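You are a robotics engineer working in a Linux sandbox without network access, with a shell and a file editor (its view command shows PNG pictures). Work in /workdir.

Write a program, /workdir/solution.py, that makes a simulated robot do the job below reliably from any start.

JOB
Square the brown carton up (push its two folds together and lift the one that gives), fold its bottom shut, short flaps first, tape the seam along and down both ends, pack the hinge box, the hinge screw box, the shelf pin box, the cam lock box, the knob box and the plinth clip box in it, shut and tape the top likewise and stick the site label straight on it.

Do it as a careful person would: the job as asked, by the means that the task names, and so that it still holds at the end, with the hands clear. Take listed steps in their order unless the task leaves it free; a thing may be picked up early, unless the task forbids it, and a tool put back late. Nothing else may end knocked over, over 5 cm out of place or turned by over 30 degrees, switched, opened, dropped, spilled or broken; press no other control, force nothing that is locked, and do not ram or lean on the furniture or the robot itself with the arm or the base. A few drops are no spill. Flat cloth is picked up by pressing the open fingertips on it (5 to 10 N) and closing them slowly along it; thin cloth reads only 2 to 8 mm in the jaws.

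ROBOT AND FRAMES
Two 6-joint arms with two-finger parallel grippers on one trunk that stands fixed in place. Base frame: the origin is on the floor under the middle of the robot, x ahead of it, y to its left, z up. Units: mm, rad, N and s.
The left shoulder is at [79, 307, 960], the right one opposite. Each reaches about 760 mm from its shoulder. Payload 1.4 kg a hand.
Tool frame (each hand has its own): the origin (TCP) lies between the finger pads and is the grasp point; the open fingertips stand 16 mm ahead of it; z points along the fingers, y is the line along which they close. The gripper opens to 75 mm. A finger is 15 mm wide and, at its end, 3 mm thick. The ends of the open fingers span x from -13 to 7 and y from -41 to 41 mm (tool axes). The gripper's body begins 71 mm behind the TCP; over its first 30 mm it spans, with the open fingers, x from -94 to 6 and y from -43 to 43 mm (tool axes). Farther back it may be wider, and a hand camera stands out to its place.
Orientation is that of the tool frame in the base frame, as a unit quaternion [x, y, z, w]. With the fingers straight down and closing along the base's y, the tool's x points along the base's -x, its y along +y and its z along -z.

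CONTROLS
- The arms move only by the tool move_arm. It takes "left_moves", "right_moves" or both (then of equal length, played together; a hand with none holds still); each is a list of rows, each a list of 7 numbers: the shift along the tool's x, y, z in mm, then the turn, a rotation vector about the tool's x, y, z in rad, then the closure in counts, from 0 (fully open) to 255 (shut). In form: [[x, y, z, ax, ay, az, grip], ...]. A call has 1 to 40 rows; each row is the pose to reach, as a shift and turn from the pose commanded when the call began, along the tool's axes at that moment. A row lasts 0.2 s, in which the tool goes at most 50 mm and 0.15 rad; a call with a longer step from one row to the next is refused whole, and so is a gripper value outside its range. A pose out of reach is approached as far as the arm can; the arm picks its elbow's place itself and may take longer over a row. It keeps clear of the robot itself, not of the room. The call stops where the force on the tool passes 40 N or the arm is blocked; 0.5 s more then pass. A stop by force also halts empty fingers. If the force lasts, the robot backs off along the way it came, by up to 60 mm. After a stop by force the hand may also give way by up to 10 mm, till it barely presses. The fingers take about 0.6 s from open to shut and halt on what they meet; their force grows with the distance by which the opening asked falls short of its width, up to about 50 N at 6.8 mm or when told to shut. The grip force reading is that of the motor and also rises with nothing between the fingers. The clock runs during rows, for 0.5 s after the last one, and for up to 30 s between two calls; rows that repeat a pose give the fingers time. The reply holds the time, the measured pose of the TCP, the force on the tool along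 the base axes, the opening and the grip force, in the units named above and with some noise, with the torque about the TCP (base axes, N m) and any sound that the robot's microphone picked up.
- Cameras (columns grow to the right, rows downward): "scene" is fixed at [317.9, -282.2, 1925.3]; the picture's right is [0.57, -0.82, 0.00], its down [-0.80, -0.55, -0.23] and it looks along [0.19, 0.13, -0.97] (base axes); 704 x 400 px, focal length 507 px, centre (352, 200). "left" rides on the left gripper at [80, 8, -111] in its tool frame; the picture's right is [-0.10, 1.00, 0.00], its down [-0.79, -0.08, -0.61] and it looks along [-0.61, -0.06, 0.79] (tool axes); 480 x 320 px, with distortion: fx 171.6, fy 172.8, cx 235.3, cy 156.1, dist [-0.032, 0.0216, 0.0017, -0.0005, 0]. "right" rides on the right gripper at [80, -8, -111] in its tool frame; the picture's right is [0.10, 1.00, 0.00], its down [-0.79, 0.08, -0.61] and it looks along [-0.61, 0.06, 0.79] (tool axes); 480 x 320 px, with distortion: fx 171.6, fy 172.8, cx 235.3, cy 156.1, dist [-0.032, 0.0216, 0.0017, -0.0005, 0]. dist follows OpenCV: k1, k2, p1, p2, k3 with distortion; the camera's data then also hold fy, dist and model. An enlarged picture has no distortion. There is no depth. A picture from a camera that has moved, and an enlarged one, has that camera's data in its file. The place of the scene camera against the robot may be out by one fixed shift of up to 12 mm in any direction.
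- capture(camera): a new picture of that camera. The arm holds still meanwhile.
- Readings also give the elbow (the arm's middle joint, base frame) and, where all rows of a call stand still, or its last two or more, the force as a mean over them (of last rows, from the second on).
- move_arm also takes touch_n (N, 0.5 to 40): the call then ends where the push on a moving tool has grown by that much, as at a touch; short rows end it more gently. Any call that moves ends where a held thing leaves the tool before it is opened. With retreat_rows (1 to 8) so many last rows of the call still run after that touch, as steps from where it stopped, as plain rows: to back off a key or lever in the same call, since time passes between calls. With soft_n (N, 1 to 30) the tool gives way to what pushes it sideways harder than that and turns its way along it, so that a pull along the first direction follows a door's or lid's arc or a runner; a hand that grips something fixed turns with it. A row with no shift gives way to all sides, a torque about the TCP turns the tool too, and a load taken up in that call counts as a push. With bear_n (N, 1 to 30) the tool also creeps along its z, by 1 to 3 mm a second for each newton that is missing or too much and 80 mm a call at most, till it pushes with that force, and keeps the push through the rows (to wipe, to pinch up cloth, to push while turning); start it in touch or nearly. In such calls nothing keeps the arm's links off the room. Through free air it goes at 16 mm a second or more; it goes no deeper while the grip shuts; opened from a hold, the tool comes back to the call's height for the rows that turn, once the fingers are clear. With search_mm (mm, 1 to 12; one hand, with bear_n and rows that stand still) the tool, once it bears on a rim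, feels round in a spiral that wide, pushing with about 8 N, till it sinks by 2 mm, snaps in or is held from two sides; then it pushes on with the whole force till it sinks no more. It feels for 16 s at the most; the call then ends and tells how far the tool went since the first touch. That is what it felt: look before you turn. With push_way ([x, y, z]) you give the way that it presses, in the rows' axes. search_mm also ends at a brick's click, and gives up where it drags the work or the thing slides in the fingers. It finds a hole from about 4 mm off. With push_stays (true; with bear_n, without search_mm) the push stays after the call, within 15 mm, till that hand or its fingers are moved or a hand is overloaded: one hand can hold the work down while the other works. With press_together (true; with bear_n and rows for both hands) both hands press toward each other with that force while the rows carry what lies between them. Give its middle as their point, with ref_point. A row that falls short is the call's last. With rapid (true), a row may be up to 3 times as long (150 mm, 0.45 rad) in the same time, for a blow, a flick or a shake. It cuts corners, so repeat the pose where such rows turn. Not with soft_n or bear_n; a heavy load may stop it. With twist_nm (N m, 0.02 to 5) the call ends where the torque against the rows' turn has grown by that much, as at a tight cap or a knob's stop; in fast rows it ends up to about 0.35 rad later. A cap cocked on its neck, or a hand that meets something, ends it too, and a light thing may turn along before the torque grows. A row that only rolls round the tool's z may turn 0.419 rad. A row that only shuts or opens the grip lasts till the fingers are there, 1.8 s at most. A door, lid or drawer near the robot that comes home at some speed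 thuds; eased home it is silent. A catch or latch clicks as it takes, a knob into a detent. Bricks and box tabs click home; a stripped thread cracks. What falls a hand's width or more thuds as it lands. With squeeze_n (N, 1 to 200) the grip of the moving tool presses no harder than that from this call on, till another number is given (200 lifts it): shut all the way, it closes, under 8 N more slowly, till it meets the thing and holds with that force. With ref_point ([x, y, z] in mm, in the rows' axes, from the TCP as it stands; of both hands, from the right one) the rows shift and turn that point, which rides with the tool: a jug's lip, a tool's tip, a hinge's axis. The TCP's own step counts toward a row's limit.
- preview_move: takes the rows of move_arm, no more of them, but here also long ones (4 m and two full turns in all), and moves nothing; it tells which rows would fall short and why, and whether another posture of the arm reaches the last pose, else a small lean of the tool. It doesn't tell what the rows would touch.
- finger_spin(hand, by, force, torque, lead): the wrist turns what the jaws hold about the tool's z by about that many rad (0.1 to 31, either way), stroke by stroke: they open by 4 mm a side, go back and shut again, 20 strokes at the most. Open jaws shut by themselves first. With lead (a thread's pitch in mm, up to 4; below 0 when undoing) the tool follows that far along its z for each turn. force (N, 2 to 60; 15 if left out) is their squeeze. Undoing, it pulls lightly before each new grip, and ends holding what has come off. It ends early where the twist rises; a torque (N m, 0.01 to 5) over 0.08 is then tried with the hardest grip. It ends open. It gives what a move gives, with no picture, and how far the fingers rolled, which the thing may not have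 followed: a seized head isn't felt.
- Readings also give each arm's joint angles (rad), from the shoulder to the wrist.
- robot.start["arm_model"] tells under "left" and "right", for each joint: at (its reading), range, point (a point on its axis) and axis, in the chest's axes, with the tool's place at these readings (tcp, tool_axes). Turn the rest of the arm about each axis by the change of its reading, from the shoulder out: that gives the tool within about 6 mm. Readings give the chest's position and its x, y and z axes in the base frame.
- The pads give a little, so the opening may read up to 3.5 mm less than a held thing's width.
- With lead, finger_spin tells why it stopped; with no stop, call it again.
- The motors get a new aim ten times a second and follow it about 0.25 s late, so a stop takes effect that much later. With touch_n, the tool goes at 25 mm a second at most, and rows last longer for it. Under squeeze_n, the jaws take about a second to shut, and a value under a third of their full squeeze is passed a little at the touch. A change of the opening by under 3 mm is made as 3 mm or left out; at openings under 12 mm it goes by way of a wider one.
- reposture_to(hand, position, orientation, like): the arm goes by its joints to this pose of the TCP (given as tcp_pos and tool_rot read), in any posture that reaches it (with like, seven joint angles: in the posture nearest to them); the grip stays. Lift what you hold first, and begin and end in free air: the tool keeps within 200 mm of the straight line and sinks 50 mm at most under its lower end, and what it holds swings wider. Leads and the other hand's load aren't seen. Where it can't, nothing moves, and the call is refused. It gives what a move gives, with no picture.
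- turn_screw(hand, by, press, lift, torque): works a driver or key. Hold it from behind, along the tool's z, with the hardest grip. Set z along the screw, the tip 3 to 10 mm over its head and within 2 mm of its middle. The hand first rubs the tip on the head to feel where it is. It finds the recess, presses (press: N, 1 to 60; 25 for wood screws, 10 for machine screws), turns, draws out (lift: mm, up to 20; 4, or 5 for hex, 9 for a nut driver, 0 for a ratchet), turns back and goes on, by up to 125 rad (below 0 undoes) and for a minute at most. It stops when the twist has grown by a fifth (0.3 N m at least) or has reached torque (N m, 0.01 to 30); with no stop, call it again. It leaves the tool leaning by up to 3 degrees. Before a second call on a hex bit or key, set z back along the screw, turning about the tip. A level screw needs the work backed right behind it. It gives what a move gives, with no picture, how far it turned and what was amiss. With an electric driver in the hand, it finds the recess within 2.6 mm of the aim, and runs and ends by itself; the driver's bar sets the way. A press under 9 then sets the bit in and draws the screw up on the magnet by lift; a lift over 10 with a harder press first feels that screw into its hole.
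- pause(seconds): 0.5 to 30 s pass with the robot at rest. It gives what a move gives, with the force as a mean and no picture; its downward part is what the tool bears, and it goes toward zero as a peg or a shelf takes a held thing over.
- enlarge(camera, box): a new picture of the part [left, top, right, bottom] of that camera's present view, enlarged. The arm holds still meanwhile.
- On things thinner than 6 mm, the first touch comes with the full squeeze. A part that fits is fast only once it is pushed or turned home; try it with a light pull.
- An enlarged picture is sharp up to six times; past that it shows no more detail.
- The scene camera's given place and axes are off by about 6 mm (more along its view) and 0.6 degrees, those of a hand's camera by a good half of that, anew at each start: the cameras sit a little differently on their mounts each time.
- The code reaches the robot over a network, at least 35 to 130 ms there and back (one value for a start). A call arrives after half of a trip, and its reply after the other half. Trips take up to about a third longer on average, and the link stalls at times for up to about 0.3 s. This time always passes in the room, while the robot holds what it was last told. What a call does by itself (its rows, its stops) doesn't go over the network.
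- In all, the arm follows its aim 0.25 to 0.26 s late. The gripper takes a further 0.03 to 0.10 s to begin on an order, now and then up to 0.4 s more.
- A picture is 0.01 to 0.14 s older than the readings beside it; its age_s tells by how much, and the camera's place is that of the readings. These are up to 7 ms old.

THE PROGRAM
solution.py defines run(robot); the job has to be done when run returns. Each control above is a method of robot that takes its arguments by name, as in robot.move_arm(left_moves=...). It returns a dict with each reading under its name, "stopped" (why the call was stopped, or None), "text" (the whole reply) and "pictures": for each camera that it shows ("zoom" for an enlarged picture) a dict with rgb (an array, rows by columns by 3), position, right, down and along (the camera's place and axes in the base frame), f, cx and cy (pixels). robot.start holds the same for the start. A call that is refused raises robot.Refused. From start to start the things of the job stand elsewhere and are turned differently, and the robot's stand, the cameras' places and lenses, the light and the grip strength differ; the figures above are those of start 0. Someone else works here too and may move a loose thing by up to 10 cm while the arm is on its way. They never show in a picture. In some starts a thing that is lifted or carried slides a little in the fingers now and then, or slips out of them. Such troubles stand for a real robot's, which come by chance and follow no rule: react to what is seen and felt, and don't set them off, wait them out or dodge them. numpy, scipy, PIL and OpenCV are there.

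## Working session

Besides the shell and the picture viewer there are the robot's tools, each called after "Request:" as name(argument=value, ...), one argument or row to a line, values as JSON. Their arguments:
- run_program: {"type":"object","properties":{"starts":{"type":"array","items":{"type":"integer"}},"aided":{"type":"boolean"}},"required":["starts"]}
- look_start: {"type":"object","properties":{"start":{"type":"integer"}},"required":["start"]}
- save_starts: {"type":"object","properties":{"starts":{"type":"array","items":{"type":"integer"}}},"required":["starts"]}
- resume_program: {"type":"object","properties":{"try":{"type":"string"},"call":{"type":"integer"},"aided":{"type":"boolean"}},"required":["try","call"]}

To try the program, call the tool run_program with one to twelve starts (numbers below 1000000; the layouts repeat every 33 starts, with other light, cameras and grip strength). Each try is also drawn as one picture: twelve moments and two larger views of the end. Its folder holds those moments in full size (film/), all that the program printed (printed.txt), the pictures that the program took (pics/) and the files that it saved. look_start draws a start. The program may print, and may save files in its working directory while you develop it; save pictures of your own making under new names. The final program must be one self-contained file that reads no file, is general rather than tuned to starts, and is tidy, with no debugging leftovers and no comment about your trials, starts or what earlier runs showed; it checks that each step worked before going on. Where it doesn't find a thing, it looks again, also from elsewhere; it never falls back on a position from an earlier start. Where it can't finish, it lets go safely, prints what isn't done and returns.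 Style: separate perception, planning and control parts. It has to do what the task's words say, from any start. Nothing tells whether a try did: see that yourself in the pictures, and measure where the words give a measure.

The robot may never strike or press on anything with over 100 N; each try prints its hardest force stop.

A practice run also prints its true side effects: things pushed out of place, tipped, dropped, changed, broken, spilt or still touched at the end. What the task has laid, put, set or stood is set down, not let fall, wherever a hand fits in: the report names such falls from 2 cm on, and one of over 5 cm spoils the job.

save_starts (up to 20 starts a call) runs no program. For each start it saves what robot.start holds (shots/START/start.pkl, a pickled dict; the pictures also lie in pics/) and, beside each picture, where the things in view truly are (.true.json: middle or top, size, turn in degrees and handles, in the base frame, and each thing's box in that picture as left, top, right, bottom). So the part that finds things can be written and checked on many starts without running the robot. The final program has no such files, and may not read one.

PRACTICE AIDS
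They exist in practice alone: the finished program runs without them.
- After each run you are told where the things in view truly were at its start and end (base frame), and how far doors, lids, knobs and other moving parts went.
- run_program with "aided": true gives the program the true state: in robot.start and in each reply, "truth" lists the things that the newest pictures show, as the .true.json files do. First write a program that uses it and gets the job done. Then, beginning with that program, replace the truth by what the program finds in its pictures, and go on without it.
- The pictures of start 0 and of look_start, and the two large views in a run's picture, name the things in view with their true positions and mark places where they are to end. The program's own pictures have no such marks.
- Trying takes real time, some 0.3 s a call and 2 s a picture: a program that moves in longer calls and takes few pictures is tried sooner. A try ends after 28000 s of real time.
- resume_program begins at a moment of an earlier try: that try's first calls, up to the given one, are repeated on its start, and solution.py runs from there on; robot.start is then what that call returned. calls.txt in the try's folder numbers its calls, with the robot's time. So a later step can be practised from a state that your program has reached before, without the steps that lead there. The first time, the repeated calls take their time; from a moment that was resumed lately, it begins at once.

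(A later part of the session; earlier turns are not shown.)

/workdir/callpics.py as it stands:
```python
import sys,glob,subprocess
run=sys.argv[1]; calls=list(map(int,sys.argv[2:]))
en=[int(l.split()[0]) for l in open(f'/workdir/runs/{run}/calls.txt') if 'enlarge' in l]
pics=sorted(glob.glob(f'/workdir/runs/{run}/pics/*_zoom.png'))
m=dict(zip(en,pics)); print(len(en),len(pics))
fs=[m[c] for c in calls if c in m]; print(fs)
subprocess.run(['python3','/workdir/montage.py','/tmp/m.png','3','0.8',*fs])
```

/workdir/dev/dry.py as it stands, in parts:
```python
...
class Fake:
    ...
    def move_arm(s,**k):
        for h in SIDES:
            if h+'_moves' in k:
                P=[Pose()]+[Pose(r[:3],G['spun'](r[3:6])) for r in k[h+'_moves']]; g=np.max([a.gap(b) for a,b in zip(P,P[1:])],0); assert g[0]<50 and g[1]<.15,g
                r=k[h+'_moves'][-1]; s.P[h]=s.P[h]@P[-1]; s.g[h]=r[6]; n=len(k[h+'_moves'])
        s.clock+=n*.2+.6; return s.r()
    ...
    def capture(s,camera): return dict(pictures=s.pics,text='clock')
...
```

View /tmp/m.png

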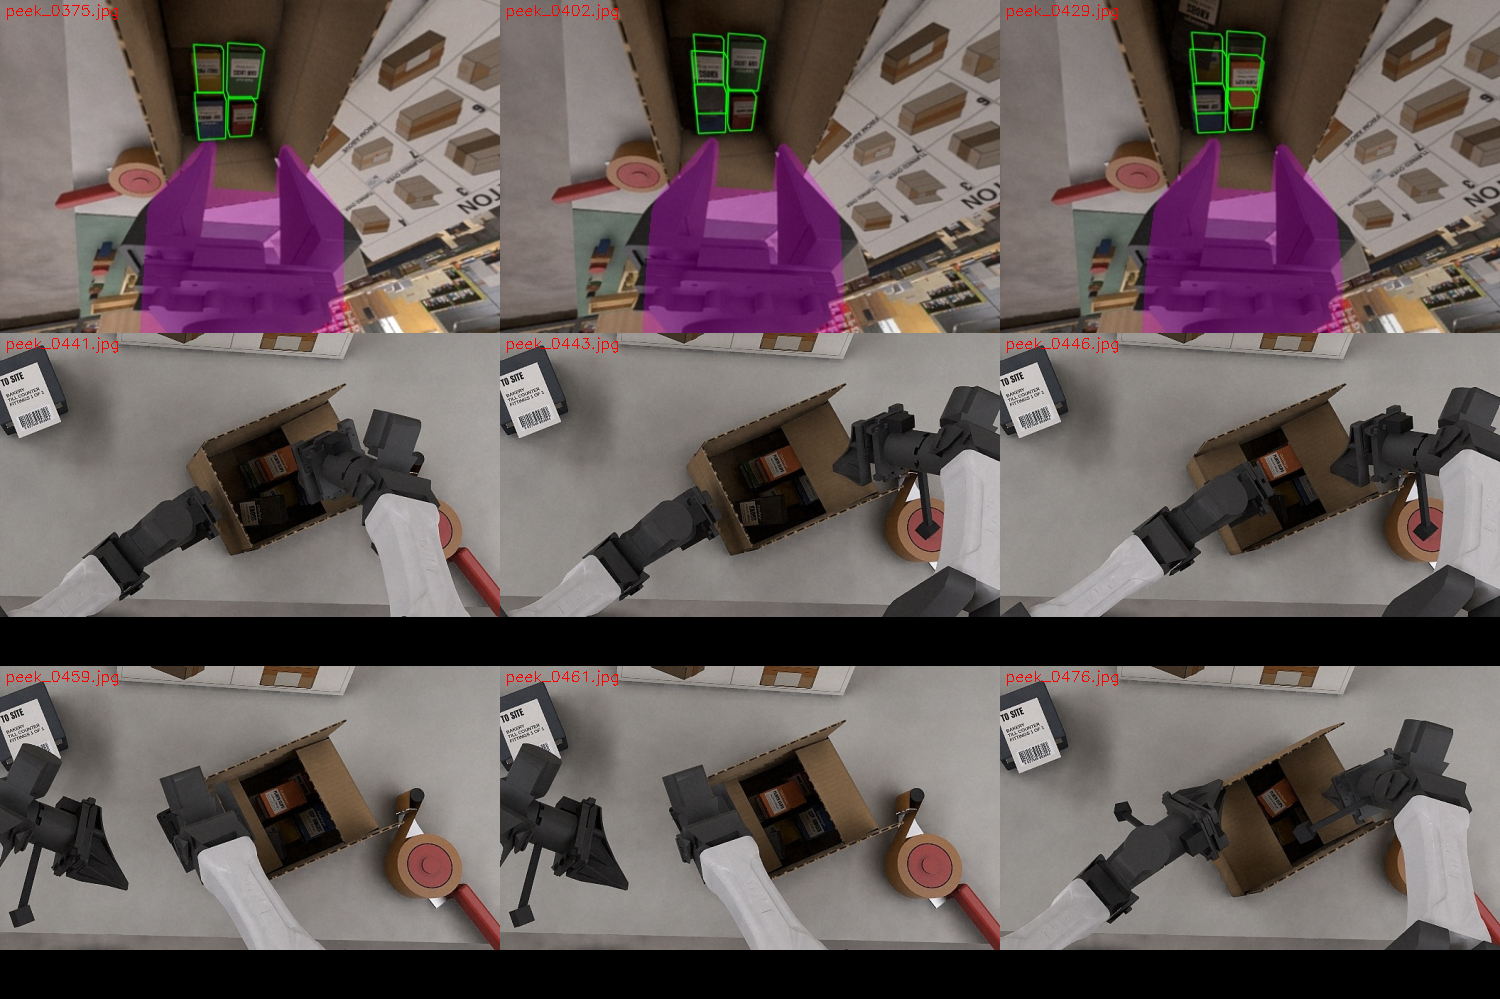

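```bash
cd /workdir/dev; wc -l [a-z]_*.py; grep -n "^class \|^def \|    def " p_skills.py; sed -n '/^class Folder/,/^class Taper/p' p_skills.py
```

```text
   140 a_geometry.py
   143 b_arm.py
   174 c_space.py
   222 d_vision.py
   479 e_things.py
    95 f_calibration.py
   659 g_moves.py
   356 h_planner.py
   206 m_rig.py
   210 n_lookout.py
   693 p_skills.py
    96 z_job.py
  3473 total
7:class Skill:
10:    def __init__(self, job):
14:    def approach(self, thing, *manoeuvres, among_boxes=False):
32:    def line_up(self, manoeuvres, point):
40:    def together(self, plans, speed, steps_of):
43:    def slide(self, thing, *plans):
51:    def look_at_carton(self, spread_doubt=1.0, flap_doubt=3.0, **expected):
58:    def pinch(self, hand, step, way_back, squeeze=Grasp.squeeze):
65:    def pick(self, thing, grasp, up):
69:    def seize(self, thing, grasp):
81:    def lift(self, thing, grasp, up):
89:    def put(self, thing, grasp):
98:    def bring(self, thing, grasp):
102:    def recover(self, hands):
116:    def put_back(self, hand, idle_hands):
131:class Squarer(Skill):
134:    def __init__(self, job):
138:    def square(self):
151:    def look_again(self):
158:    def make_room(self):
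169:    def bend(self, anchor, fork, spreads, **state):
174:    def pop(self, anchor, fork):
193:    def span(self):
196:    def meet_fold(self, fork):
198:        def tip_after(*points):
206:    def overbend(self, anchor, fork):
222:class Turner(Skill):
225:    def stand_up(self):
240:    def lay_down(self):
254:    def expect(self, state):
258:    def straighten(self):
273:class Folder(Skill):
278:    def look_again(self):
288:    def tell_apart(self, cases, spread_doubt, flap_doubt):
294:    def see_bent(self, wanted, flap_doubt):
302:    def is_bent(self, flap):
305:    def plan(self, kind, flap, **given):
308:    def bend_short_flaps(self):
334:    def bend_right_flap(self, plan):
341:    def check_depth(self, plan, height, way_back):
347:    def bend(self, hand, path, speed, **pace):
354:    def tuck_left_flap(self):
363:    def tuck(self, straddle):
368:    def long_flap(self, kind, which):
371:    def crease_far_flap(self):
390:    def take_flap(self, flap):
395:    def finish_crease(self, flap, angle):
402:    def shut(self):
417:    def clasp(self):
433:    def hand_over(self, clasp, flap):
448:class Taper(Skill):
453:    def lay_gun(self, goal):
458:    def park_gun(self):
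466:    def retrieve_gun(self):
471:    def return_gun(self):
478:    def tape(self):
499:    def take_gun(self):
509:    def present_grasp(self, grasp):
514:    def start_strip(self, hold):
528:    def lead(self, stroke, rows, landing):
539:    def roll(self, stroke, rows, force):
557:class Packer(Skill):
562:    def pack(self):
569:    def look_again(self):
583:    def has_moved(self):
586:    def find_box(self):
587:        def stir():
593:    def topple(self):
601:    def pack_next(self):
617:    def nudge(self, plan):
624:    def stow(self, grasp):
642:    def note_blocked(self, stow):
650:class Labeller(Skill):
653:    def stick(self):
666:    def lined_up(self, laying):
681:    def smooth(self):
class Folder(Skill):
    """Folds the flaps of the end that faces up, the short ones first."""

    BENT, TUCKING_SQUEEZE = 25, 32

    def look_again(self):
        """After a trouble, long flaps that nothing holds have sprung back, and any flap may be partly bent."""
        self.eyes.look_from_elsewhere(self.carton.top().p, 400)
        if self.carton.taped:
            return self.look_at_carton()
        held = self.carton.flaps / DEG
        sprung = held - vec(0, 0, 37, 37) * (held > 62)
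        rests = [(angle, *[bent] * int(angle < self.BENT)) for angle, bent in zip(sprung, (64, 64, 38, 38))]
        self.tell_apart([*itertools.product(*rests), held], 6, (20, 20, 12, 12))

    def tell_apart(self, cases, spread_doubt, flap_doubt):
        """Locate the carton, whose flaps stand at about the angles of one of these cases, the likeliest first."""
        doubt = np.append(spread_doubt, flap_doubt) * DEG
        likeliest, *others = (self.carton.supposed(flaps=vec(*angles) * DEG, doubt=doubt) for angles in cases)
        self.look_at_carton(spread_doubt, flap_doubt, flaps=likeliest.flaps, other_states=others)

    def see_bent(self, wanted, flap_doubt):
        """See that some flaps have stayed at about the wanted angles, and none of them upright."""
        angles = [(wanted.get(flap, angle), *[angle] * (flap in wanted and not self.is_bent(flap)))
                  for flap, angle in enumerate(self.carton.flaps / DEG)]
        self.tell_apart(itertools.product(*angles), 4, flap_doubt)
        if not all(map(self.is_bent, wanted)):
            raise Trouble("a flap did not stay bent")

    def is_bent(self, flap):
        return self.carton.flaps[flap] > self.BENT * DEG

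    def plan(self, kind, flap, **given):
        return self.planner.suit(kind(self.carton.crease(flap), **given), self.carton)

    def bend_short_flaps(self):
        if self.is_bent(Carton.RIGHT) and self.is_bent(Carton.LEFT):
            return
        right = self.plan(RightFlap, Carton.RIGHT, start=max(0, self.carton.flaps[Carton.RIGHT] / DEG))
        right, left = self.approach(self.carton, right, self.plan(LeftFlap, Carton.LEFT))
        straddle = self.plan(Straddle, Carton.RIGHT, inward=1)
        log('plan', dm(straddle))  # dev
        if self.is_bent(Carton.RIGHT):
            self.rig.move(80, right=[*straddle.entry(), straddle.bracing()])
        else:
            self.rig.move(100, left=left.backing(), right=right.entry())
            self.bend_right_flap(right)
            self.rig.move(80, right=[*right.leaving(), *straddle.entry(), straddle.bracing()])
        st('braced'); peek()  # dev
        self.check_depth(straddle, -5 if self.carton.other_end_shut else -18, straddle.leaving())
        self.rig.move(100, left=left.rising())
        rows = left.folding()
        self.rig.move(60, settle=3, left=[left.at(*row) for row in rows],
                      right=[straddle.bracing(row[2]) for row in rows])
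        st('left flap'); peek()  # dev
        self.rig.move(100, left=left.leaving(), right=straddle.bracing())
        if not self.carton.other_end_shut:
            self.tuck(straddle)
        self.rig.move(100, right=straddle.leaving())
        self.see_bent({Carton.LEFT: 64, Carton.RIGHT: 64 if self.carton.other_end_shut else 82}, (10, 10, 3, 3))

    def bend_right_flap(self, plan):
        self.pinch(self.right, plan.pinch(), plan.entry()[:1])
        self.bend(self.right, plan.bending(), 60, spin=0.4)
        self.rig.move(60, settle=3, right=plan.pushing())
        st('right flap'); peek()  # dev
        self.check_depth(plan, 5, plan.leaving())

    def check_depth(self, plan, height, way_back):
        """The right fingertips should have got below this height over the crease."""
        if (plan.frame.inv() @ self.right.at @ TIP)[2] > height:
            self.rig.move(80, right=way_back)
            raise Trouble("the right flap did not go down")

    def bend(self, hand, path, speed, **pace):
        """Lead a pinched flap along a path."""
        self.rig.move(speed, **pace, **{hand.side: path})
        st('bent', [hand.side])  # dev
        if hand.gap > 9:
            raise Trouble("the flap has twisted out of the grip")

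    def tuck_left_flap(self):
        """Overbend the left flap so that it stays down by itself."""
        straddle, = self.approach(self.carton, self.plan(Straddle, Carton.LEFT, inward=-1))
        self.rig.move(80, right=[straddle.at(*row) for row in Straddle.SQUEEZING[:3]])
        st('straddle', ['right']); peek()  # dev
        self.tuck(straddle)
        self.rig.move(100, right=straddle.leaving())
        self.see_bent({Carton.LEFT: 82}, (10, 3, 3, 3))

    def tuck(self, straddle):
        path = [straddle.at(*row) for row in Straddle.SQUEEZING[3:]]
        self.rig.move(30, settle=5, squeeze_n=self.TUCKING_SQUEEZE, right=path)
        st('squeezed', ['right']); peek()  # dev

    def long_flap(self, kind, which):
        return self.plan(kind, which, start=self.carton.flaps[which] / DEG)

    def crease_far_flap(self):
        """Where the right flap can't be overbent, the right hand keeps it down till the far flap reaches over it."""
        if self.is_bent(Carton.FAR):
            return
        flap = self.long_flap(FarFlap, Carton.FAR)
        if self.carton.other_end_shut:
            hold, flap = self.approach(self.carton, self.plan(HoldDown, Carton.RIGHT), flap)
            self.take_flap(flap)
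            self.rig.move(60, settle=1, right=[hold.at(35), hold.at(0, 4)])
            self.bend(self.left, flap.bending(flap.start, 45), 80)
            st('far 45'); peek()  # dev
            self.rig.move(100, right=[hold.at(0), hold.at(100)])
            self.finish_crease(flap, 45)
        else:
            self.eyes.watch(self.right, self.carton.top().p)
            flap, = self.approach(self.carton, flap)
            self.take_flap(flap)
            self.finish_crease(flap, flap.start)

    def take_flap(self, flap):
        self.rig.move(100, left=flap.at(flap.start, 40))
        self.pinch(self.left, flap.at(flap.start), flap.outline()[:1])
        self.rig.move(80, left=flap.at(flap.start, down=10))

    def finish_crease(self, flap, angle):
        self.bend(self.left, flap.bending(angle, 80), 80, settle=3)
        st('80', ['left']); peek()  # dev
        self.rig.move(80, left=[flap.at(each, down=down) for each, down in ((70, 8), (60, 5), (50, 2), (40, 0))])
        self.rig.move(100, left=[20.0, 20.0, flap.outline()[-1]])
        self.see_bent({Carton.RIGHT: 84, Carton.FAR: 40}, (3, 3, 10, 10))

    def shut(self):
        """Bring both long flaps down; the left hand stays pressing them."""
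        if self.carton.flaps[2:].min() > 72 * DEG:
            press, = self.approach(self.carton, Press(self.carton.top()))
            self.rig.move(100, settle=1, left=press.outline())
        else:
            clasp, press = self.clasp(), Press(self.carton.top())
            self.rig.travel(self.left, press.at(40), self.world.blocks())
            self.rig.move(100, settle=1, left=press.outline()[1:], right=[clasp.at(0, force, 45) for force in (19, 0)])
            self.rig.move(right=clasp.at(60, 0, 45))
        self.left.busy, self.right.busy = True, False
        st('pressed', ['left']); log('   press', press.frame.inv() @ self.left.at @ TIP_CORNER); peek()  # dev
        if (press.frame.inv() @ self.left.at @ TIP_CORNER)[2] > 10:
            raise Trouble("the long flaps do not lie flat")

    def clasp(self):
        """The right hand takes both long flaps down and holds them flat; the left one helps if they stand high."""
        clasp = self.planner.suit(Clasp(self.carton.top()), self.carton)
        if self.carton.flaps[2:].min() > 46 * DEG:
            clasp, = self.approach(self.carton, clasp)
            self.rig.move(60, right=[clasp.at(*row) for row in ((48, 0), (30, 6), (17, 12))])
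        else:
            clasp = self.hand_over(*self.approach(self.carton, clasp, self.long_flap(NearFlap, Carton.NEAR)))
        self.rig.move(60, settle=1, right=clasp.at(0, 19, 45))
        st('flat')  # dev
        self.right.busy = True
        self.look_at_carton(3, 2, flaps=np.full(4, math.pi / 2))
        if self.eyes.long_flap_stands():
            raise Trouble("a long flap got away")
        return clasp

    def hand_over(self, clasp, flap):
        """The left hand folds the near flap and lets go when the right hand bears on both long flaps."""
        self.take_flap(flap)
        self.bend(self.left, flap.bending(flap.start, flap.end), 80)
        self.left.busy, self.carton.flaps[Carton.NEAR] = True, flap.end * DEG
        self.look_at_carton(3, 2)
        self.left.busy = False
        clasp = self.planner.suit(Clasp(self.carton.top(), roll=clasp.roll, slant=0.3), self.carton)
        self.rig.travel(self.right, clasp.at(100), self.world.blocks())
        self.rig.move(60, settle=2, right=[clasp.at(*row) for row in ((48, 0), (32, 6), (17, 8))])
        st('clasp'); peek()  # dev
        self.rig.move(100, left=[flap.at(flap.end), 20.0, flap.outline()[-1]], right=clasp.at(17, 14))
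        return clasp


class Taper(Skill):
```

```bash
cd /workdir/runs; for r in 127_start11[5-8] 127_start12[0-2] 123_start*; do echo $r; awk '/checkpoint 15/{f=1} /checkpoint 18/{f=0} f' $r/log.txt | awk '!/ saw /{if(p)print p; p=""; print; next} {p=$0}' | grep -A3 -E "squeezed" | cut -c1-150 | tail -3; done
```

```text
127_start115
    truth: carton 571,-311,792 yaw -71.0 tilt 90, bbf 90, bw 92, fbf 90, lbf 90, ltf 164, lw 88
[478]  saw carton by srl [0.37, 0.78] at 485,-343/19 moved 0,0/0.1 spread 94 flaps 79,59,1,-2
    truth: carton 571,-311,792 yaw -71.0 tilt 90, bw 92, lbf 90, ltf 86, lw 88, rtf 60
127_start116
    truth: carton 522,-279,792 yaw -67.0 tilt 90, bbf 90, bw 92, fbf 90, lbf 90, ltf 162, lw 88
[478]  saw carton by srl [0.37, 0.86] at 450,-318/22 moved -2,2/0.1 spread 94 flaps 82,61,-1,0
    truth: carton 522,-279,792 yaw -67.0 tilt 90, bw 92, lbf 90, ltf 87, lw 88, rtf 60
127_start117
    truth: carton 552,-310,792 yaw -69.0 tilt 90, bbf 90, bw 91, fbf 90, lbf 90, ltf 163, lw 89
[572]  saw carton by srl [0.33, 0.85] at 471,-341/21 moved -2,2/0.2 spread 92 flaps 82,60,-1,-1
    truth: carton 552,-310,792 yaw -69.0 tilt 90, bw 91, lbf 90, ltf 86, lw 89, rtf 60
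127_start118
    truth: carton 566,-265,792 yaw -66.0 tilt 90, bbf 90, bw 92, fbf 90, lbf 90, ltf 163, lw 88
[456]  saw carton by srl [0.37, 0.82] at 485,-299/24 moved -1,1/0.2 spread 93 flaps 82,62,0,-1
    truth: carton 566,-265,792 yaw -66.0 tilt 90, bw 92, lbf 90, ltf 88, lw 88, rtf 60
127_start120
    truth: carton 557,-268,792 yaw -67.0 tilt 90, bbf 90, bw 90, fbf 90, lbf 90, ltf 161, lw 90
[453]  saw carton by srl [0.36, 0.85] at 482,-305/23 moved -1,1/0.1 spread 91 flaps 81,59,-1,0
    truth: carton 557,-268,792 yaw -67.0 tilt 90, bw 90, lbf 90, ltf 85, lw 90, rtf 60
127_start121
    truth: carton 577,-300,792 yaw -66.0 tilt 90, bbf 90, bw 92, fbf 90, lbf 90, ltf 164, lw 88
[460]  saw carton by srl [0.37, 0.83] at 488,-338/23 moved -1,1/0.2 spread 93 flaps 82,60,1,0
    truth: carton 577,-300,792 yaw -66.0 tilt 90, bw 92, lbf 90, ltf 87, lw 88, rtf 60
127_start122
    truth: carton 541,-266,792 yaw -66.0 tilt 90, bbf 90, bw 92, fbf 90, lbf 90, ltf 162, lw 88
[474]  saw carton by srl [0.36, 0.9] at 463,-306/23 moved -1,1/-0.0 spread 93 flaps 82,60,0,1
    truth: carton 541,-266,792 yaw -66.0 tilt 90, bw 92, lbf 90, ltf 85, lw 88, rtf 60
123_start106
    truth: carton 558,-259,792 yaw -70.0 tilt 90, bbf 90, bw 92, fbf 90, lbf 90, ltf 164, lw 88
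[483]  saw carton by srl [0.36, 0.81] at 481,-287/21 moved -2,1/0.6 spread 93 flaps 81,60,-1,0
    truth: carton 558,-259,792 yaw -70.0 tilt 90, bw 92, lbf 90, ltf 86, lw 88, rtf 60
123_start109
    truth: carton 554,-275,792 yaw -66.0 tilt 90, bbf 90, bw 92, fbf 90, lbf 90, ltf 162, lw 88
[468]  saw carton by srl [0.36, 0.89] at 470,-320/24 moved -2,1/0.3 spread 93 flaps 78,60,-1,0
    truth: carton 554,-275,792 yaw -66.0 tilt 90, bw 92, lbf 90, ltf 86, lw 88, rtf 60
123_start110
    truth: carton 578,-283,792 yaw -69.0 tilt 90, bbf 90, bw 92, fbf 90, lbf 90, ltf 161, lw 88
[483]  saw carton by srl [0.38, 0.81] at 487,-320/20 moved 0,0/-0.0 spread 93 flaps 82,58,1,0
    truth: carton 578,-283,792 yaw -69.0 tilt 90, bw 92, lbf 90, ltf 85, lw 88, rtf 60
123_start112
    truth: carton 563,-263,792 yaw -67.0 tilt 90, bbf 90, bw 92, fbf 90, lbf 90, ltf 162, lw 88
[503]  saw carton by srl [0.32, 0.83] at 487,-303/24 moved 0,0/0.2 spread 92 flaps 81,66,-1,1
    truth: carton 563,-263,792 yaw -67.0 tilt 90, bw 92, lbf 90, ltf 85, lw 88, rtf 60
123_start113
    truth: carton 580,-295,792 yaw -68.0 tilt 90, bbf 90, bw 92, fbf 90, lbf 90, ltf 166, lw 88
[570]  saw carton by srl [0.35, 0.85] at 494,-330/22 moved 0,0/0.1 spread 94 flaps 82,62,0,0
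    truth: carton 580,-295,792 yaw -68.0 tilt 90, bw 92, lbf 90, ltf 88, lw 88, rtf 63
123_start114
    truth: carton 586,-247,792 yaw -67.0 tilt 90, bbf 90, bw 92, fbf 90, lbf 90, ltf 162, lw 88
[497]  saw carton by srl [0.36, 0.83] at 502,-281/23 moved -2,2/0.2 spread 93 flaps 81,68,0,0
    truth: carton 586,-247,792 yaw -67.0 tilt 90, bw 92, lbf 90, ltf 85, lw 88, rtf 60
123_start128
    truth: carton 563,-284,792 yaw -68.0 tilt 90, bbf 90, bw 92, fbf 90, lbf 90, ltf 160, lw 88
[498]  saw carton by srl [0.34, 0.83] at 488,-317/22 moved -1,1/0.1 spread 94 flaps 82,60,-2,1
    truth: carton 563,-284,792 yaw -68.0 tilt 90, bw 92, lbf 90, ltf 84, lw 88, rtf 60
123_start95
    truth: carton 553,-286,792 yaw -68.0 tilt 90, bbf 90, bw 92, fbf 90, lbf 90, ltf 162, lw 88
[514]  saw carton by srl [0.35, 0.82] at 479,-319/22 moved -2,2/0.2 spread 94 flaps 81,60,-2,-1
    truth: carton 553,-286,792 yaw -68.0 tilt 90, bw 92, lbf 90, ltf 85, lw 88, rtf 60
```

```bash
cd /workdir; sed -n 1,40p dev/lab.py; sed -n 398,432p runs/127_start119/calls.txt | cut -c1-160; ls runs/127_start119/pics | grep -E "^(39|40|41|42|43)[0-9]_" | grep png | tr '\n' ' '
```

```text
# lab.py RUN x y z radius from to: crops round a point from every picture that shows it
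exec(open('/workdir/dev/off.py').read())
run=sys.argv[1]; c=vec(*map(float,sys.argv[2:5])); R=float(sys.argv[5]); a,b=map(int,sys.argv[6:8])
L=[l.split() for l in open(f'/workdir/runs/{run}/calls.txt') if 'enlarge' in l]
pics=sorted(glob.glob(f'/workdir/runs/{run}/pics/*_zoom.png'),key=lambda f:int(f.split('/')[-1].split('_')[0]))
ims=[]
for l,f in zip(L,pics):
    if not a<=int(l[0])<=b: continue
    v=load(f); v.pose=v.told
    if (v.pose.inv()@c)[2]<50: continue
    p=v.project(c); r=int(R/v.mm_per_pixel(c))
    if r<35 or np.any(p<r*.5) or np.any(p>v.size-r*.5): continue
    im=cv2.resize(cv2.getRectSubPix(v.rgb[...,::-1].copy(),(2*r,2*r),tuple(map(float,p))),(160,160),interpolation=cv2.INTER_CUBIC)
    cv2.putText(im,l[0],(3,14),0,.5,(0,0,255)); ims.append(im)
ims=ims[::max(1,-(-len(ims)//40))]
cv2.imwrite('/tmp/m.png',stack(ims,10)); print(len(ims))
398 655.5 s enlarge
399 657.7 s move_arm
400 659.6 s move_arm
401 662.4 s move_arm
402 662.5 s enlarge
403 665.1 s move_arm
404 665.2 s enlarge
405 665.4 s enlarge
406 667.6 s move_arm
407 670.3 s move_arm
408 672.1 s move_arm
409 673.6 s move_arm
410 675.9 s move_arm
411 677.5 s move_arm
412 677.7 s enlarge
413 677.8 s enlarge
414 680.4 s move_arm
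415 683.7 s move_arm
416 683.9 s enlarge
417 684.0 s enlarge
418 684.1 s enlarge
419 686.4 s move_arm
420 689.7 s move_arm
421 691.6 s move_arm
422 695.3 s move_arm
423 695.5 s enlarge
424 695.6 s enlarge
425 695.8 s enlarge
426 697.9 s move_arm
427 699.8 s move_arm
428 702.6 s move_arm
429 702.8 s enlarge
430 704.0 s pause
431 705.1 s pause
432 709.0 s move_arm
392_zoom.png 394_zoom.png 395_zoom.png 402_zoom.png 403_zoom.png 407_zoom.png 408_zoom.png 409_zoom.png 414_zoom.png 415_zoom.png 416_zoom.png 420_zoom.png 422_zoom.png 423_zoom.png 431_zoom.png 432_zoom.png 435_zoom.png 436_zoom.png 437_zoom.png 
```

```bash
cd /workdir; python3 callpics.py 127_start119 402 404 412 416 417 423 424 425 429; python3 -c "
from PIL import Image; print(Image.open('/tmp/m.png').size)"; sed -n '/^class Packer/,/^class Labeller/p' dev/p_skills.py; sed -n '/^class Stow/,/^class [A-RT-Z]/p' dev/g_moves.py
```

```text
214 214
['/workdir/runs/127_start119/pics/448_zoom.png', '/workdir/runs/127_start119/pics/450_zoom.png', '/workdir/runs/127_start119/pics/459_zoom.png', '/workdir/runs/127_start119/pics/463_zoom.png', '/workdir/runs/127_start119/pics/464_zoom.png', '/workdir/runs/127_start119/pics/470_zoom.png', '/workdir/runs/127_start119/pics/471_zoom.png', '/workdir/runs/127_start119/pics/472_zoom.png', '/workdir/runs/127_start119/pics/476_zoom.png']
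(1689, 960)
class Packer(Skill):
    """Puts the boxes into the carton."""

    box = tried = tried_at = blocked = None

    def pack(self):
        for _ in range(4 * len(self.world.boxes)):
            if not self.world.loose_boxes():
                return
            self.job.persist(self.pack_next, self.look_again, 7)
        raise Trouble("a box cannot be got into the carton")

    def look_again(self):
        """The box that was being handled may have fallen into the carton, onto its end or against another."""
        box = self.box
        if box.loose and self.carton.surrounds(box.place.p):
            box.loose = False
        elif box.loose:
            self.find_box()
            for _ in range(2):
                if box.height > box.length:
                    self.job.persist(self.topple, self.find_box)
                    self.find_box()
            box.failures = () if self.has_moved() else (*box.failures, self.tried)
        self.eyes.boxes_moved()

    def has_moved(self):
        return self.box.place.gap(self.tried_at)[0] > 20

    def find_box(self):
        def stir():
            self.eyes.glimpse(self.box)
            self.topple()

        self.job.persist(functools.partial(self.eyes.find, self.box), stir)

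    def topple(self):
        sweep = self.planner.sweeping(self.box)
        log('plan', dm(sweep), sweep.side, sweep.course, I(self.box.place.p))  # dev
        if sweep.ease > 0:
            self.line_up([sweep], self.box.place.p)
            self.rig.move(60, **{sweep.side: sweep.outline()[1:]})
            self.box.place = self.box.place.moved(50 * vec(cos(sweep.course), sin(sweep.course), 0))

    def pack_next(self):
        """Stow the next box, or bring it to a place from which it can be stowed."""
        if not self.world.loose_boxes():
            return
        grasp, *laying = self.planner.next_box()
        self.box, self.tried, self.tried_at = grasp.box, type(grasp), grasp.box.place
        if isinstance(grasp, Nudge):
            self.nudge(grasp)
        elif laying:
            hand, idle = self.rig.hands[grasp.side], self.rig.hands[other(grasp.side)]
            self.eyes.give_way(idle, laying[0].frame.p, np.vstack([each.balls(hand.arm) for each in (grasp, *laying)]))
            self.pick(grasp.box, grasp, grasp.rise)
            self.bring(grasp.box, *laying)
        else:
            self.stow(self.pick(grasp.box, grasp, grasp.rise))

    def nudge(self, plan):
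        self.slide(self.box, plan)
        self.eyes.find(self.box)
        if not self.has_moved():
            raise Trouble(f"the {self.box.name} did not slide")
        self.box.failures = ()

    def stow(self, grasp):
        box, opening = grasp.box, grasp.box.width + 6
        box.failures = ()
        stow, = self.job.persist(lambda: self.approach(self.carton, self.planner.stowing(grasp)))
        self.rig.move(120, right=stow.at(45, SHUT))
        self.rig.move(50, settle=1, right=stow.at(-3, SHUT))
        st('down', ['right']); log('   off', stow.frame.R.T @ (self.right.at.p - stow.at(0, SHUT).pose.p))  # dev
        if not self.right.holds(box) or self.right.at.gap(stow.at(0, SHUT).pose)[0] > 16:
            self.note_blocked(stow)
            self.rig.move(120, right=[stow.at(45, SHUT), stow.above(SHUT)])
            raise Trouble(f"the {box.name} did not get down to its place in the carton")
        self.right.set_free()
        box.place = stow.frame @ stow.slot
        self.carton.contents += (Filling(*stow.slot.p + EZ * (box.height - 1), box.length),)
        self.rig.move(120, right=[stow.at(0, SHUT), *[opening] * 3, stow.at(45, opening), stow.above(opening)])
        view = self.eyes.view("right"); cv2.imwrite(f'peek_{self.rig.robot.n:04d}.jpg', overlay(view, [b for b in self.world.boxes if not b.loose])); t = self.rig.robot.truth.get(box.name)  # dev
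        log('   missing', box.missing_from(view), 'slot', I(box.place.p), round(box.place.yaw / DEG), t and (t['centre'], t['yaw'], t.get('tilt')))  # dev

    def note_blocked(self, stow):
        """A slot that is found blocked twice running counts as filled up to where the box stopped."""
        if self.blocked and self.blocked.gap(stow.slot)[0] < 20:
            stopped_short = self.right.at.p[2] - stow.at(0, SHUT).pose.p[2]
            self.carton.contents += (Filling(*stow.slot.p + EZ * stopped_short, self.box.length),)
        self.blocked = stow.slot


class Labeller(Skill):
class Stow(Manoeuvre):
    """Lowers a held box to its slot in the carton, whose place is the frame.

    In the far row the box is set down on its near edge, which keeps the wrist clear of the far flap.
    """

    choices = dict(tilt=(0, 7, 14, 21))

    def at(self, up, opening):
        x, _, z = self.slot.p
        slot = self.slot.swung(vec(4.5, 0, z), EY, -np.interp(z, (7, 40), (12, 3)) * DEG * (x > 0))
        return self.step(slot.moved(EZ * up) @ self.grasp, opening)

    def above(self, opening):
        place = Pose((-5, 0.7 * self.slot.p[1], 212), turn(EY, -self.tilt * DEG) @ self.slot.R)
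        return self.step(place @ self.grasp, opening)

    def outline(self):
        return [self.above(SHUT), self.at(45, SHUT), self.at(0, SHUT)]


class LabelGrasp(Grasp):
```

View /tmp/m.png

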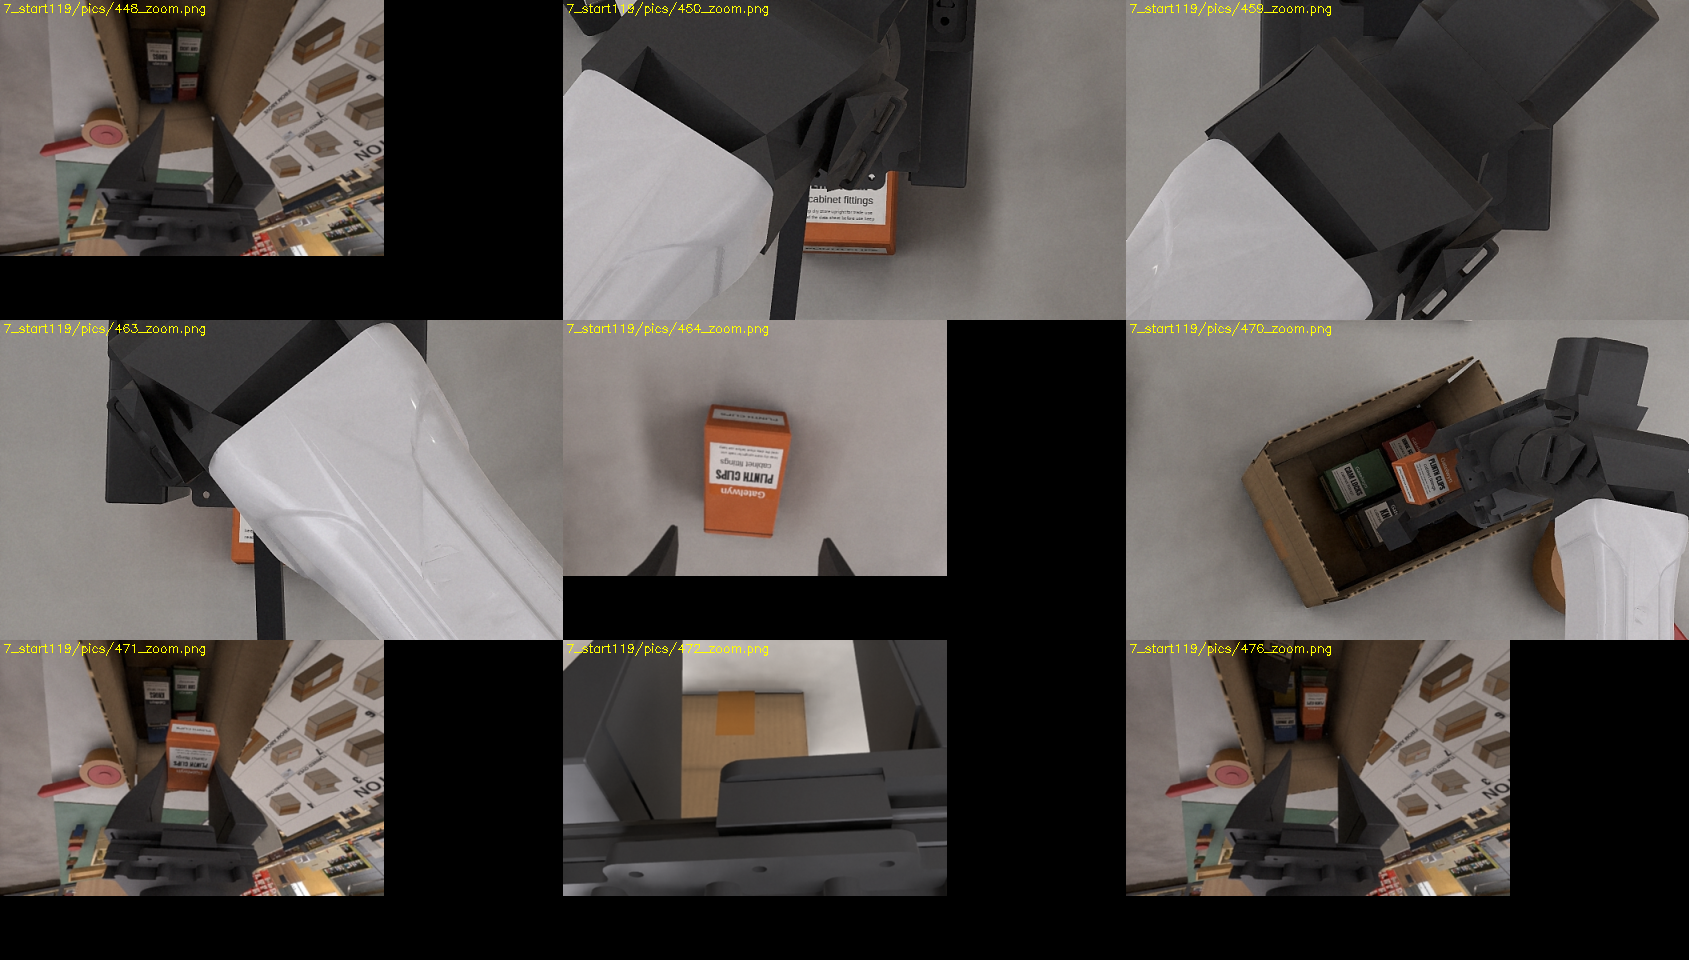

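```bash
cd /workdir; grep -n "def slot" -A48 dev/h_planner.py; grep -n "def stowing" -A22 dev/h_planner.py; grep -n "^class Carton" -A30 dev/e_things.py; grep -n "^class BoxGrasp" -A28 dev/g_moves.py; grep -n "Filling" dev/[a-z]_*.py
```

```text
315:    def slot(self, box):
316-        """Where a box goes in the carton: in two rows from the right wall on, then on top of these.
317-
318-        The left end is used only if need be, since its flap has to be bent far in.
319-        """
320-        half, slots = box.length / 2, []
321-        for side in (-1, 1):
322-            row = [each for each in self.world.carton.contents if each.x * side > 0]
323-            for y in (half - 111, -14, *(each.y + each.length / 2 + 9 + half for each in row), 111 - half):
324-                under = [each for each in row if abs(each.y - y) < each.length / 2 + half + 3]
325-                z = max((each.top for each in under), default=7)
326-                steady = not under or any(abs(each.y - y) < each.length / 2 and each.top > z - 16 for each in under)
327-                rank = (y + half > 111 or z + box.height > 95, y + half > 56, not steady,
328-                        (1, abs(y + 14)) if under else (0, y > -45, len(row), y == -14))
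329-                slots.append((rank, Pose.flat(side * (box.width / 2 + 4.5), y, z, -math.pi / 2)))
330-        return min(slots, key=lambda slot: slot[0])[1]
331-
332-    def stowing(self, grasp):
333-        carton = self.world.carton
334-        return self.suit(Stow(carton.place, slot=self.slot(grasp.box), grasp=grasp.grasp()), carton)
335-
336-    def labelling(self):
337-        """How to take the label, and how to lay it along the seam on the near half of the carton's top."""
338-        world = self.world
339-        close_work = self.supposing(carton=world.carton.supposed(place=world.carton.place.moved(-6 * EZ)))
340-
341-        @functools.cache
342-        def suited(side, twist, roll, way):
343-            place = world.carton.top() @ Pose.flat(-37, 0, 2 - Label.HEIGHT, way * DEG)
344-            hold = dict(side=side, twist=twist, roll=roll)
345-            grasp = self.suit(LabelGrasp(world.label.place, **hold), world.label)
346-            return grasp, close_work.suit(LabelLaying(place, **hold))
347-
348-        options = [("left", 0, 90, -90), ("left", 0, -90, -90), ("left", -15, 90, -90), ("left", -30, 90, -90),
349-                   ("right", -45, 90, 90), ("right", -60, 90, 90), ("right", -30, 90, 90), ("right", 0, -90, -90)]
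350-        best, _ = choose(options, lambda option: ease_of_all(*suited(*option)),
351-                         lambda option: 0.04 * options.index(option))
352-        return suited(*best)
353-
354-    def dabbing(self):
355-        label, carton = self.world.label, self.world.carton
356-        return self.suit(Dab(Pose.flat(*label.place.p[:2], carton.top().p[2] + 2, carton.place.yaw)), carton)
332:    def stowing(self, grasp):
333-        carton = self.world.carton
334-        return self.suit(Stow(carton.place, slot=self.slot(grasp.box), grasp=grasp.grasp()), carton)
335-
336-    def labelling(self):
337-        """How to take the label, and how to lay it along the seam on the near half of the carton's top."""
338-        world = self.world
339-        close_work = self.supposing(carton=world.carton.supposed(place=world.carton.place.moved(-6 * EZ)))
340-
341-        @functools.cache
342-        def suited(side, twist, roll, way):
343-            place = world.carton.top() @ Pose.flat(-37, 0, 2 - Label.HEIGHT, way * DEG)
344-            hold = dict(side=side, twist=twist, roll=roll)
345-            grasp = self.suit(LabelGrasp(world.label.place, **hold), world.label)
346-            return grasp, close_work.suit(LabelLaying(place, **hold))
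347-
348-        options = [("left", 0, 90, -90), ("left", 0, -90, -90), ("left", -15, 90, -90), ("left", -30, 90, -90),
349-                   ("right", -45, 90, 90), ("right", -60, 90, 90), ("right", -30, 90, 90), ("right", 0, -90, -90)]
350-        best, _ = choose(options, lambda option: ease_of_all(*suited(*option)),
351-                         lambda option: 0.04 * options.index(option))
352-        return suited(*best)
353-
354-    def dabbing(self):
192:class Carton(Thing):
193-    """The carton. In its own frame y runs along the seam and z toward the end being worked on.
194-
195-    While it lies, that end faces the robot. Its spread is the angle between its walls, and its
196-    flaps are the angles of the left, right, near and far flap of that end. That end is taped
197-    once tape holds its long flaps, and sealed once a whole strip lies on it.
198-    """
199-
200-    HALF_LENGTH, HALF_WIDTH, HALF_HEIGHT, FLAP = 122.0, 87.0, 51.0, 85.0
201-    LEFT, RIGHT, NEAR, FAR = range(4)
202-    STILL_FLAT = 10 * DEG
203-    contents = ()
204-    colours = ("brown",)
205-    spacing, grid = 8.0, 5.0
206-
207-    def __init__(self):
208-        super().__init__("carton")
209-        self.lying, self.taped, self.sealed, self.other_end_shut = True, False, False, False
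210-        self.spread, self.flaps = 2 * DEG, np.zeros(4)
211-        self.doubt = np.full(5, 0.01)
212-
213-    def depth(self):
214-        """From the middle of its walls to its other end."""
215-        return self.HALF_HEIGHT + (2 if self.other_end_shut else self.FLAP)
216-
217-    def middle(self):
218-        """Its own frame, in that of its place."""
219-        if self.lying:
220-            return Pose((0, 0, 4 + 85 * math.sin(self.spread)), turn(EY, -math.pi / 2))
221-        return Pose((0, 0, self.depth()))
222-
546:class BoxGrasp(Grasp):
547-    """By the upper part of a box's long sides; if need be twisted, so that the box turns to fit."""
548-
549-    choices = dict(pitch=(84, 72, 96, 60, 108, 48, 39), spare=(20, 12), twist=(0, 20, -20))
550-    squeeze, lean, trust = 16.0, 0, 0.45
551-
552-    @property
553-    def opening(self):
554-        return min(OPEN, self.box.width + self.spare + 0.6 * abs(self.twist) + 0.3 * abs(self.lean))
555-
556-    def grasp(self):
557-        point = ((self.pitch - 90) / 3.5, 0, max(self.box.height - 9, 24 + 0.3 * abs(self.lean)))
558-        return facing(point, self.twist, self.pitch, 0, self.lean)
559-
560-
561-class LeaningGrasp(BoxGrasp):
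562-    """The same with the hand leaning aside, where there is no room for more."""
563-
564-    choices, trust = dict(BoxGrasp.choices, lean=(15, -15)), 0.2
565-
566-
567-class Sweep(Manoeuvre):
568-    """The fingertips pass over the origin of the frame just above boxes that lie flat, and topple one that doesn't."""
569-
570-    choices = dict(pitch=(80, 65, 50, 95))
571-
572-    def at(self, along, up):
573-        return self.step(facing((along * cos(self.course), along * sin(self.course), up), 0, self.pitch, part=TIP), 24)
574-
dev/e_things.py:189:Filling = collections.namedtuple("Filling", "x y top length")
dev/p_skills.py:637:        self.carton.contents += (Filling(*stow.slot.p + EZ * (box.height - 1), box.length),)
dev/p_skills.py:646:            self.carton.contents += (Filling(*stow.slot.p + EZ * stopped_short, self.box.length),)
```

```bash
cd /workdir; cat dev/exp/s.py; cat dev/devtools.py; cat dev/build.py; grep checkpoint runs/127_start119/log.txt | tail -7
```

```text
LAST = 99


# ---------------- development aids (not part of the final program) ----------------
import traceback, pickle, json, time, sys, io, zlib
np.set_printoptions(precision=1, suppress=True, linewidth=170)
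_LOG = ['']; DRY = False; STRICT = False; _G = globals()
def log(*a):
    _LOG.append(' '.join(f'{x:.2f}' if isinstance(x, float) else str(x) for x in a))
    with open('log.txt', 'w') as f: f.write('\n'.join(_LOG) + '\n')
def I(v): return ','.join(str(int(round(x))) for x in v)

class Spy:
    def __init__(self, robot, n0=0):
        self._r = robot; self.n = n0; self.Refused = robot.Refused; self.start = robot.start
        self.truth = {t['name']: t for t in robot.start.get('truth', [])}; self.fresh = list(self.truth); self.clock = 0
    def __getattr__(self, name):
        f = getattr(self._r, name)
        def call(**k):
            r = f(**k); self.n += 1
            self.clock = r.get('clock', self.clock)
            if r.get('truth'):
                self.truth.update({t['name']: t for t in r['truth']}); self.fresh = [t['name'] for t in r['truth']]
            extra = [l for l in r['text'].split('\n') if not l.startswith(('clock', 'left_', 'right_', 'chest', 'taken', 'left joints', 'right joints', 'stops so far'))]
            if extra and name not in ('enlarge',): log('   !!', self.n, ' | '.join(extra).replace('; the commanded pose is now the measured one','').replace(', approached as far as the arm can',''))
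            if r.get('stopped') and STRICT: raise RuntimeError(r['stopped'])
            return r
        return call

class _P(pickle.Pickler):
    def persistent_id(self, o):
        if isinstance(o, type) and _G.get(o.__name__) is o and o.__name__ != 'Rotation': return o.__name__
        if isinstance(o, Spy): return 'ROBOT'
def dumps(o):
    b = io.BytesIO(); _P(b).dump(o); return zlib.compress(b.getvalue(), 3)
def loads(b, robot=None):
    class U(pickle.Unpickler):
        def persistent_load(self, k): return robot if k == 'ROBOT' else _G[k]
    return U(io.BytesIO(zlib.decompress(b))).load()

def checkpoint(job, name):
    job.rig.note(job.rig.robot.pause(seconds=0.5))
    for v in job.eyes.wide.values(): v.rgb = None
    with open(f'cp_{name}.pkl', 'wb') as f: f.write(dumps((job.rig.robot.n, job)))
    log('== checkpoint', name, 'call', job.rig.robot.n, f't{job.rig.robot.clock:.0f}')

def begin(robot):
    spy = Spy(robot)
    if not RESUME: job = Job(spy)
    else:
        spy.n, job = min((loads(b, spy) for b in RESUME), key=lambda c: sum(math.dist(h.read.p, robot.start[s + '_tcp_pos']) for s, h in c[1].rig.hands.items())); job.equip(); job.planner.rated = {}; vars(job.world.carton).setdefault('sealed', False); [vars(h).setdefault('thing', None) for h in job.rig.hands.values()]; job.world.boxes.sort(key=lambda b: [k[0] for k in Box.KINDS].index(b.name))
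    _G['JOB'] = job
    return job

def st(tag, sides=SIDES):
    rig = JOB.rig
    log(f'[{rig.robot.n}] {tag}', *[f'| {s[0]} tip {I(h.at @ TIP)} lag {I(h.at.p - h.aim.p)} push {I(h.push())} g{h.gap:.1f}' for s, h in rig.hands.items() if s in sides])

def zoom(centre, radius, camera='scene'):
    v = JOB.eyes.whole(camera); c = np.array(centre, float)
    return JOB.eyes.view(camera, [c + v.pose.R[:, 1] * radius, c - v.pose.R[:, 1] * radius])

def carton_truth():
    r = JOB.rig.robot; T = r.truth; out = []
    for n in sorted(r.fresh):
        t = T[n]
        if n == 'brown carton': out.append(f"carton {I(t['centre'])} yaw {t['yaw']} tilt {t['tilt']}")
        elif 'carton' in n and 'now' in t and (abs(t['now']) > 1.5): out.append(''.join(w[0] for w in n.split()[2:]) + f" {t['now']:.0f}")
    if out: log('    truth:', ', '.join(out))

def why(P, m, *touched, balls=None):
    arm = P.arms[m.side]; w = P.world; worst = (9, '')
    groups = {'table': w.blocks()[:1], 'stand': list(STAND), **{t.name[:6]: t.blocks() for t in w.things() if t.name not in [x.name for x in touched]}}
    for k, s in enumerate(m.outline()):
        r = arm.room(s.pose); q = arm.joints(s.pose)
        worst = min(worst, (r / 12 / DEG, f'step{k} joints {None if q is None else I(q / DEG)}'))
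        if q is None: continue
        worst = min(worst, (arm.room(arm.aim(s, m.load())) / 6 / DEG, f'step{k} aim'))
        B = arm_balls(arm, q, np.vstack([hand_balls(s.opening), m.load().balls])); want = wanted_gaps(B)
        for n, b in groups.items():
            g = Obstacles(b).gaps(B); i = np.argmin(g / want); worst = min(worst, (g[i] / want[i], f'step{k} ball{i} {n} {g[i]:.0f}mm'))
        if balls is not None:
            g = Obstacles(STAND[:1], balls).gaps(B); i = np.argmin(g / want); worst = min(worst, (g[i] / want[i] + 1e-6, f'step{k} ball{i} balls {g[i]:.0f}mm'))
    return worst[1]
def dm(m): return type(m).__name__ + '(' + ' '.join(f'{getattr(m, k, None)}' for k in m.choices) + f') {m.ease:.2f}'

PEEK = True; SAVE = True
def peek(centre=None, radius=230):
    if PEEK and not DRY and JOB.world.carton.place:
        c = JOB.world.carton; v = zoom(c.place.p + (0, 0, 100) if centre is None else centre, radius); carton_truth()
        cv2.imwrite(f'peek_{JOB.rig.robot.n:04d}.jpg', v.rgb[..., ::-1])
def overlay(v,things=(),scale=1.0,hid=True):
    im=v.rgb[...,::-1].copy()
    if hid: im[v.hidden>0.5]=(im[v.hidden>0.5]*0.7+np.array([70,0,70])).clip(0,255)
    for t in things:
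        if t.place:
            for s in t.solids():
                p=v.project(t.place@s)
                if np.abs(p).max()<5000: cv2.polylines(im,[cv2.convexHull((p*8).round().astype(np.int32))],True,(0,255,0),1,cv2.LINE_AA,3)
    return cv2.resize(im,None,fx=scale,fy=scale,interpolation=cv2.INTER_AREA)
def seen(t, was, views, last, fits):
    extra = f' spread {t.spread / DEG:.0f} flaps {I(t.flaps / DEG)}' if isinstance(t, Carton) else ''
    text = f'  saw {t.name} by {"".join(v.camera[0] for v in views)} {last} ' + (f'at {I(t.place.p[:2])}/{t.place.yaw / DEG:.0f} moved {I(t.place.p[:2] - was.p[:2])}/{(t.place.yaw - was.yaw) / DEG:.1f}{extra}' if fits else 'FAILED')
    if 'JOB' not in _G: return print(text)
    n = JOB.rig.robot.n; log(f'[{n}]' + text)
    if SAVE:
        cv2.imwrite(f'saw_{n:04d}.jpg', np.hstack([overlay(v, [t], 320 / v.size[1]) for v in views]))
        slim = [copy.copy(v) for v in views]
        for v in slim: vars(v).pop('tone', None)
        open(f'saw_{n:04d}.pkl', 'wb').write(dumps((t.supposed(place=was), slim)))
FIRST = None; LAST = 99
def dev_step(job, k, step):
    if k < (getattr(job, 'at_step', 0) if FIRST is None else FIRST) or k > LAST + 1: return False
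    if k > getattr(job, 'at_step', 0): job.at_step = k; checkpoint(job, f'{k:02d}'); _LOG[-1] += ' -> ' + step.__name__
    return k <= LAST
import sys,glob
# usage: build.py exp.py [checkpoint.pkl]   |  build.py final
parts=sorted(glob.glob('/workdir/dev/[a-z]_*.py'))
src=''.join(open(p).read() for p in parts)
if sys.argv[1]=='final':
    src=''.join(l for l in src.splitlines(True) if not l.rstrip().endswith('# dev'))
else:
    src+=open('/workdir/dev/devtools.py').read()+'\nRESUME = %r\n'%([open(a,'rb').read() for a in sys.argv[2:]],)+open(sys.argv[1]).read()
compile(src,'solution.py','exec')
open('/workdir/solution.py','w').write(src)
== checkpoint 11 call 264 t444 -> stand_up
== checkpoint 12 call 279 t467 -> straighten
== checkpoint 13 call 280 t468 -> pack
== checkpoint 14 call 430 t704 -> straighten
== checkpoint 15 call 431 t705 -> bend_short_flaps
== checkpoint 16 call 452 t744 -> tuck_left_flap
== checkpoint 17 call 466 t760 -> crease_far_flap
```

```bash
cd /workdir; cat > solution.py <<'EOF'
import numpy as np, cv2
from scipy.spatial.transform import Rotation
def show(robot, tag):
    ims=[]
    for cam in ('right','scene'):
        r = robot.capture(camera=cam)
        for t in r.get('truth') or []:
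            if t['name'] in ('knob box','plinth clip box','shelf pin box','hinge box'): print(tag, cam, t['name'], t['centre'], t['yaw'], t.get('tilt'), t.get('size'))
    return r
def run(robot):
    r = show(robot,'start')
    R = Rotation.from_quat(r['right_tool_rot']).as_matrix()
    print(r['right_tcp_pos'], r['right_finger_gap'])
    up = R.T@np.array([0,0,1.])
    g = 255*(1-49/75)
    r=robot.move_arm(right_moves=[[*(up*3),0,0,0,255]]+[[*(up*3),0,0,0,g]]*3); print(r['text']); show(robot,'open')
    for k in range(3):
        r=robot.move_arm(right_moves=[[*(up*20),0,0,0,g]]); print(r['right_tcp_pos'], r['right_finger_gap']); show(robot,f'up{k}')
EOF
```

```text
(no output)
```

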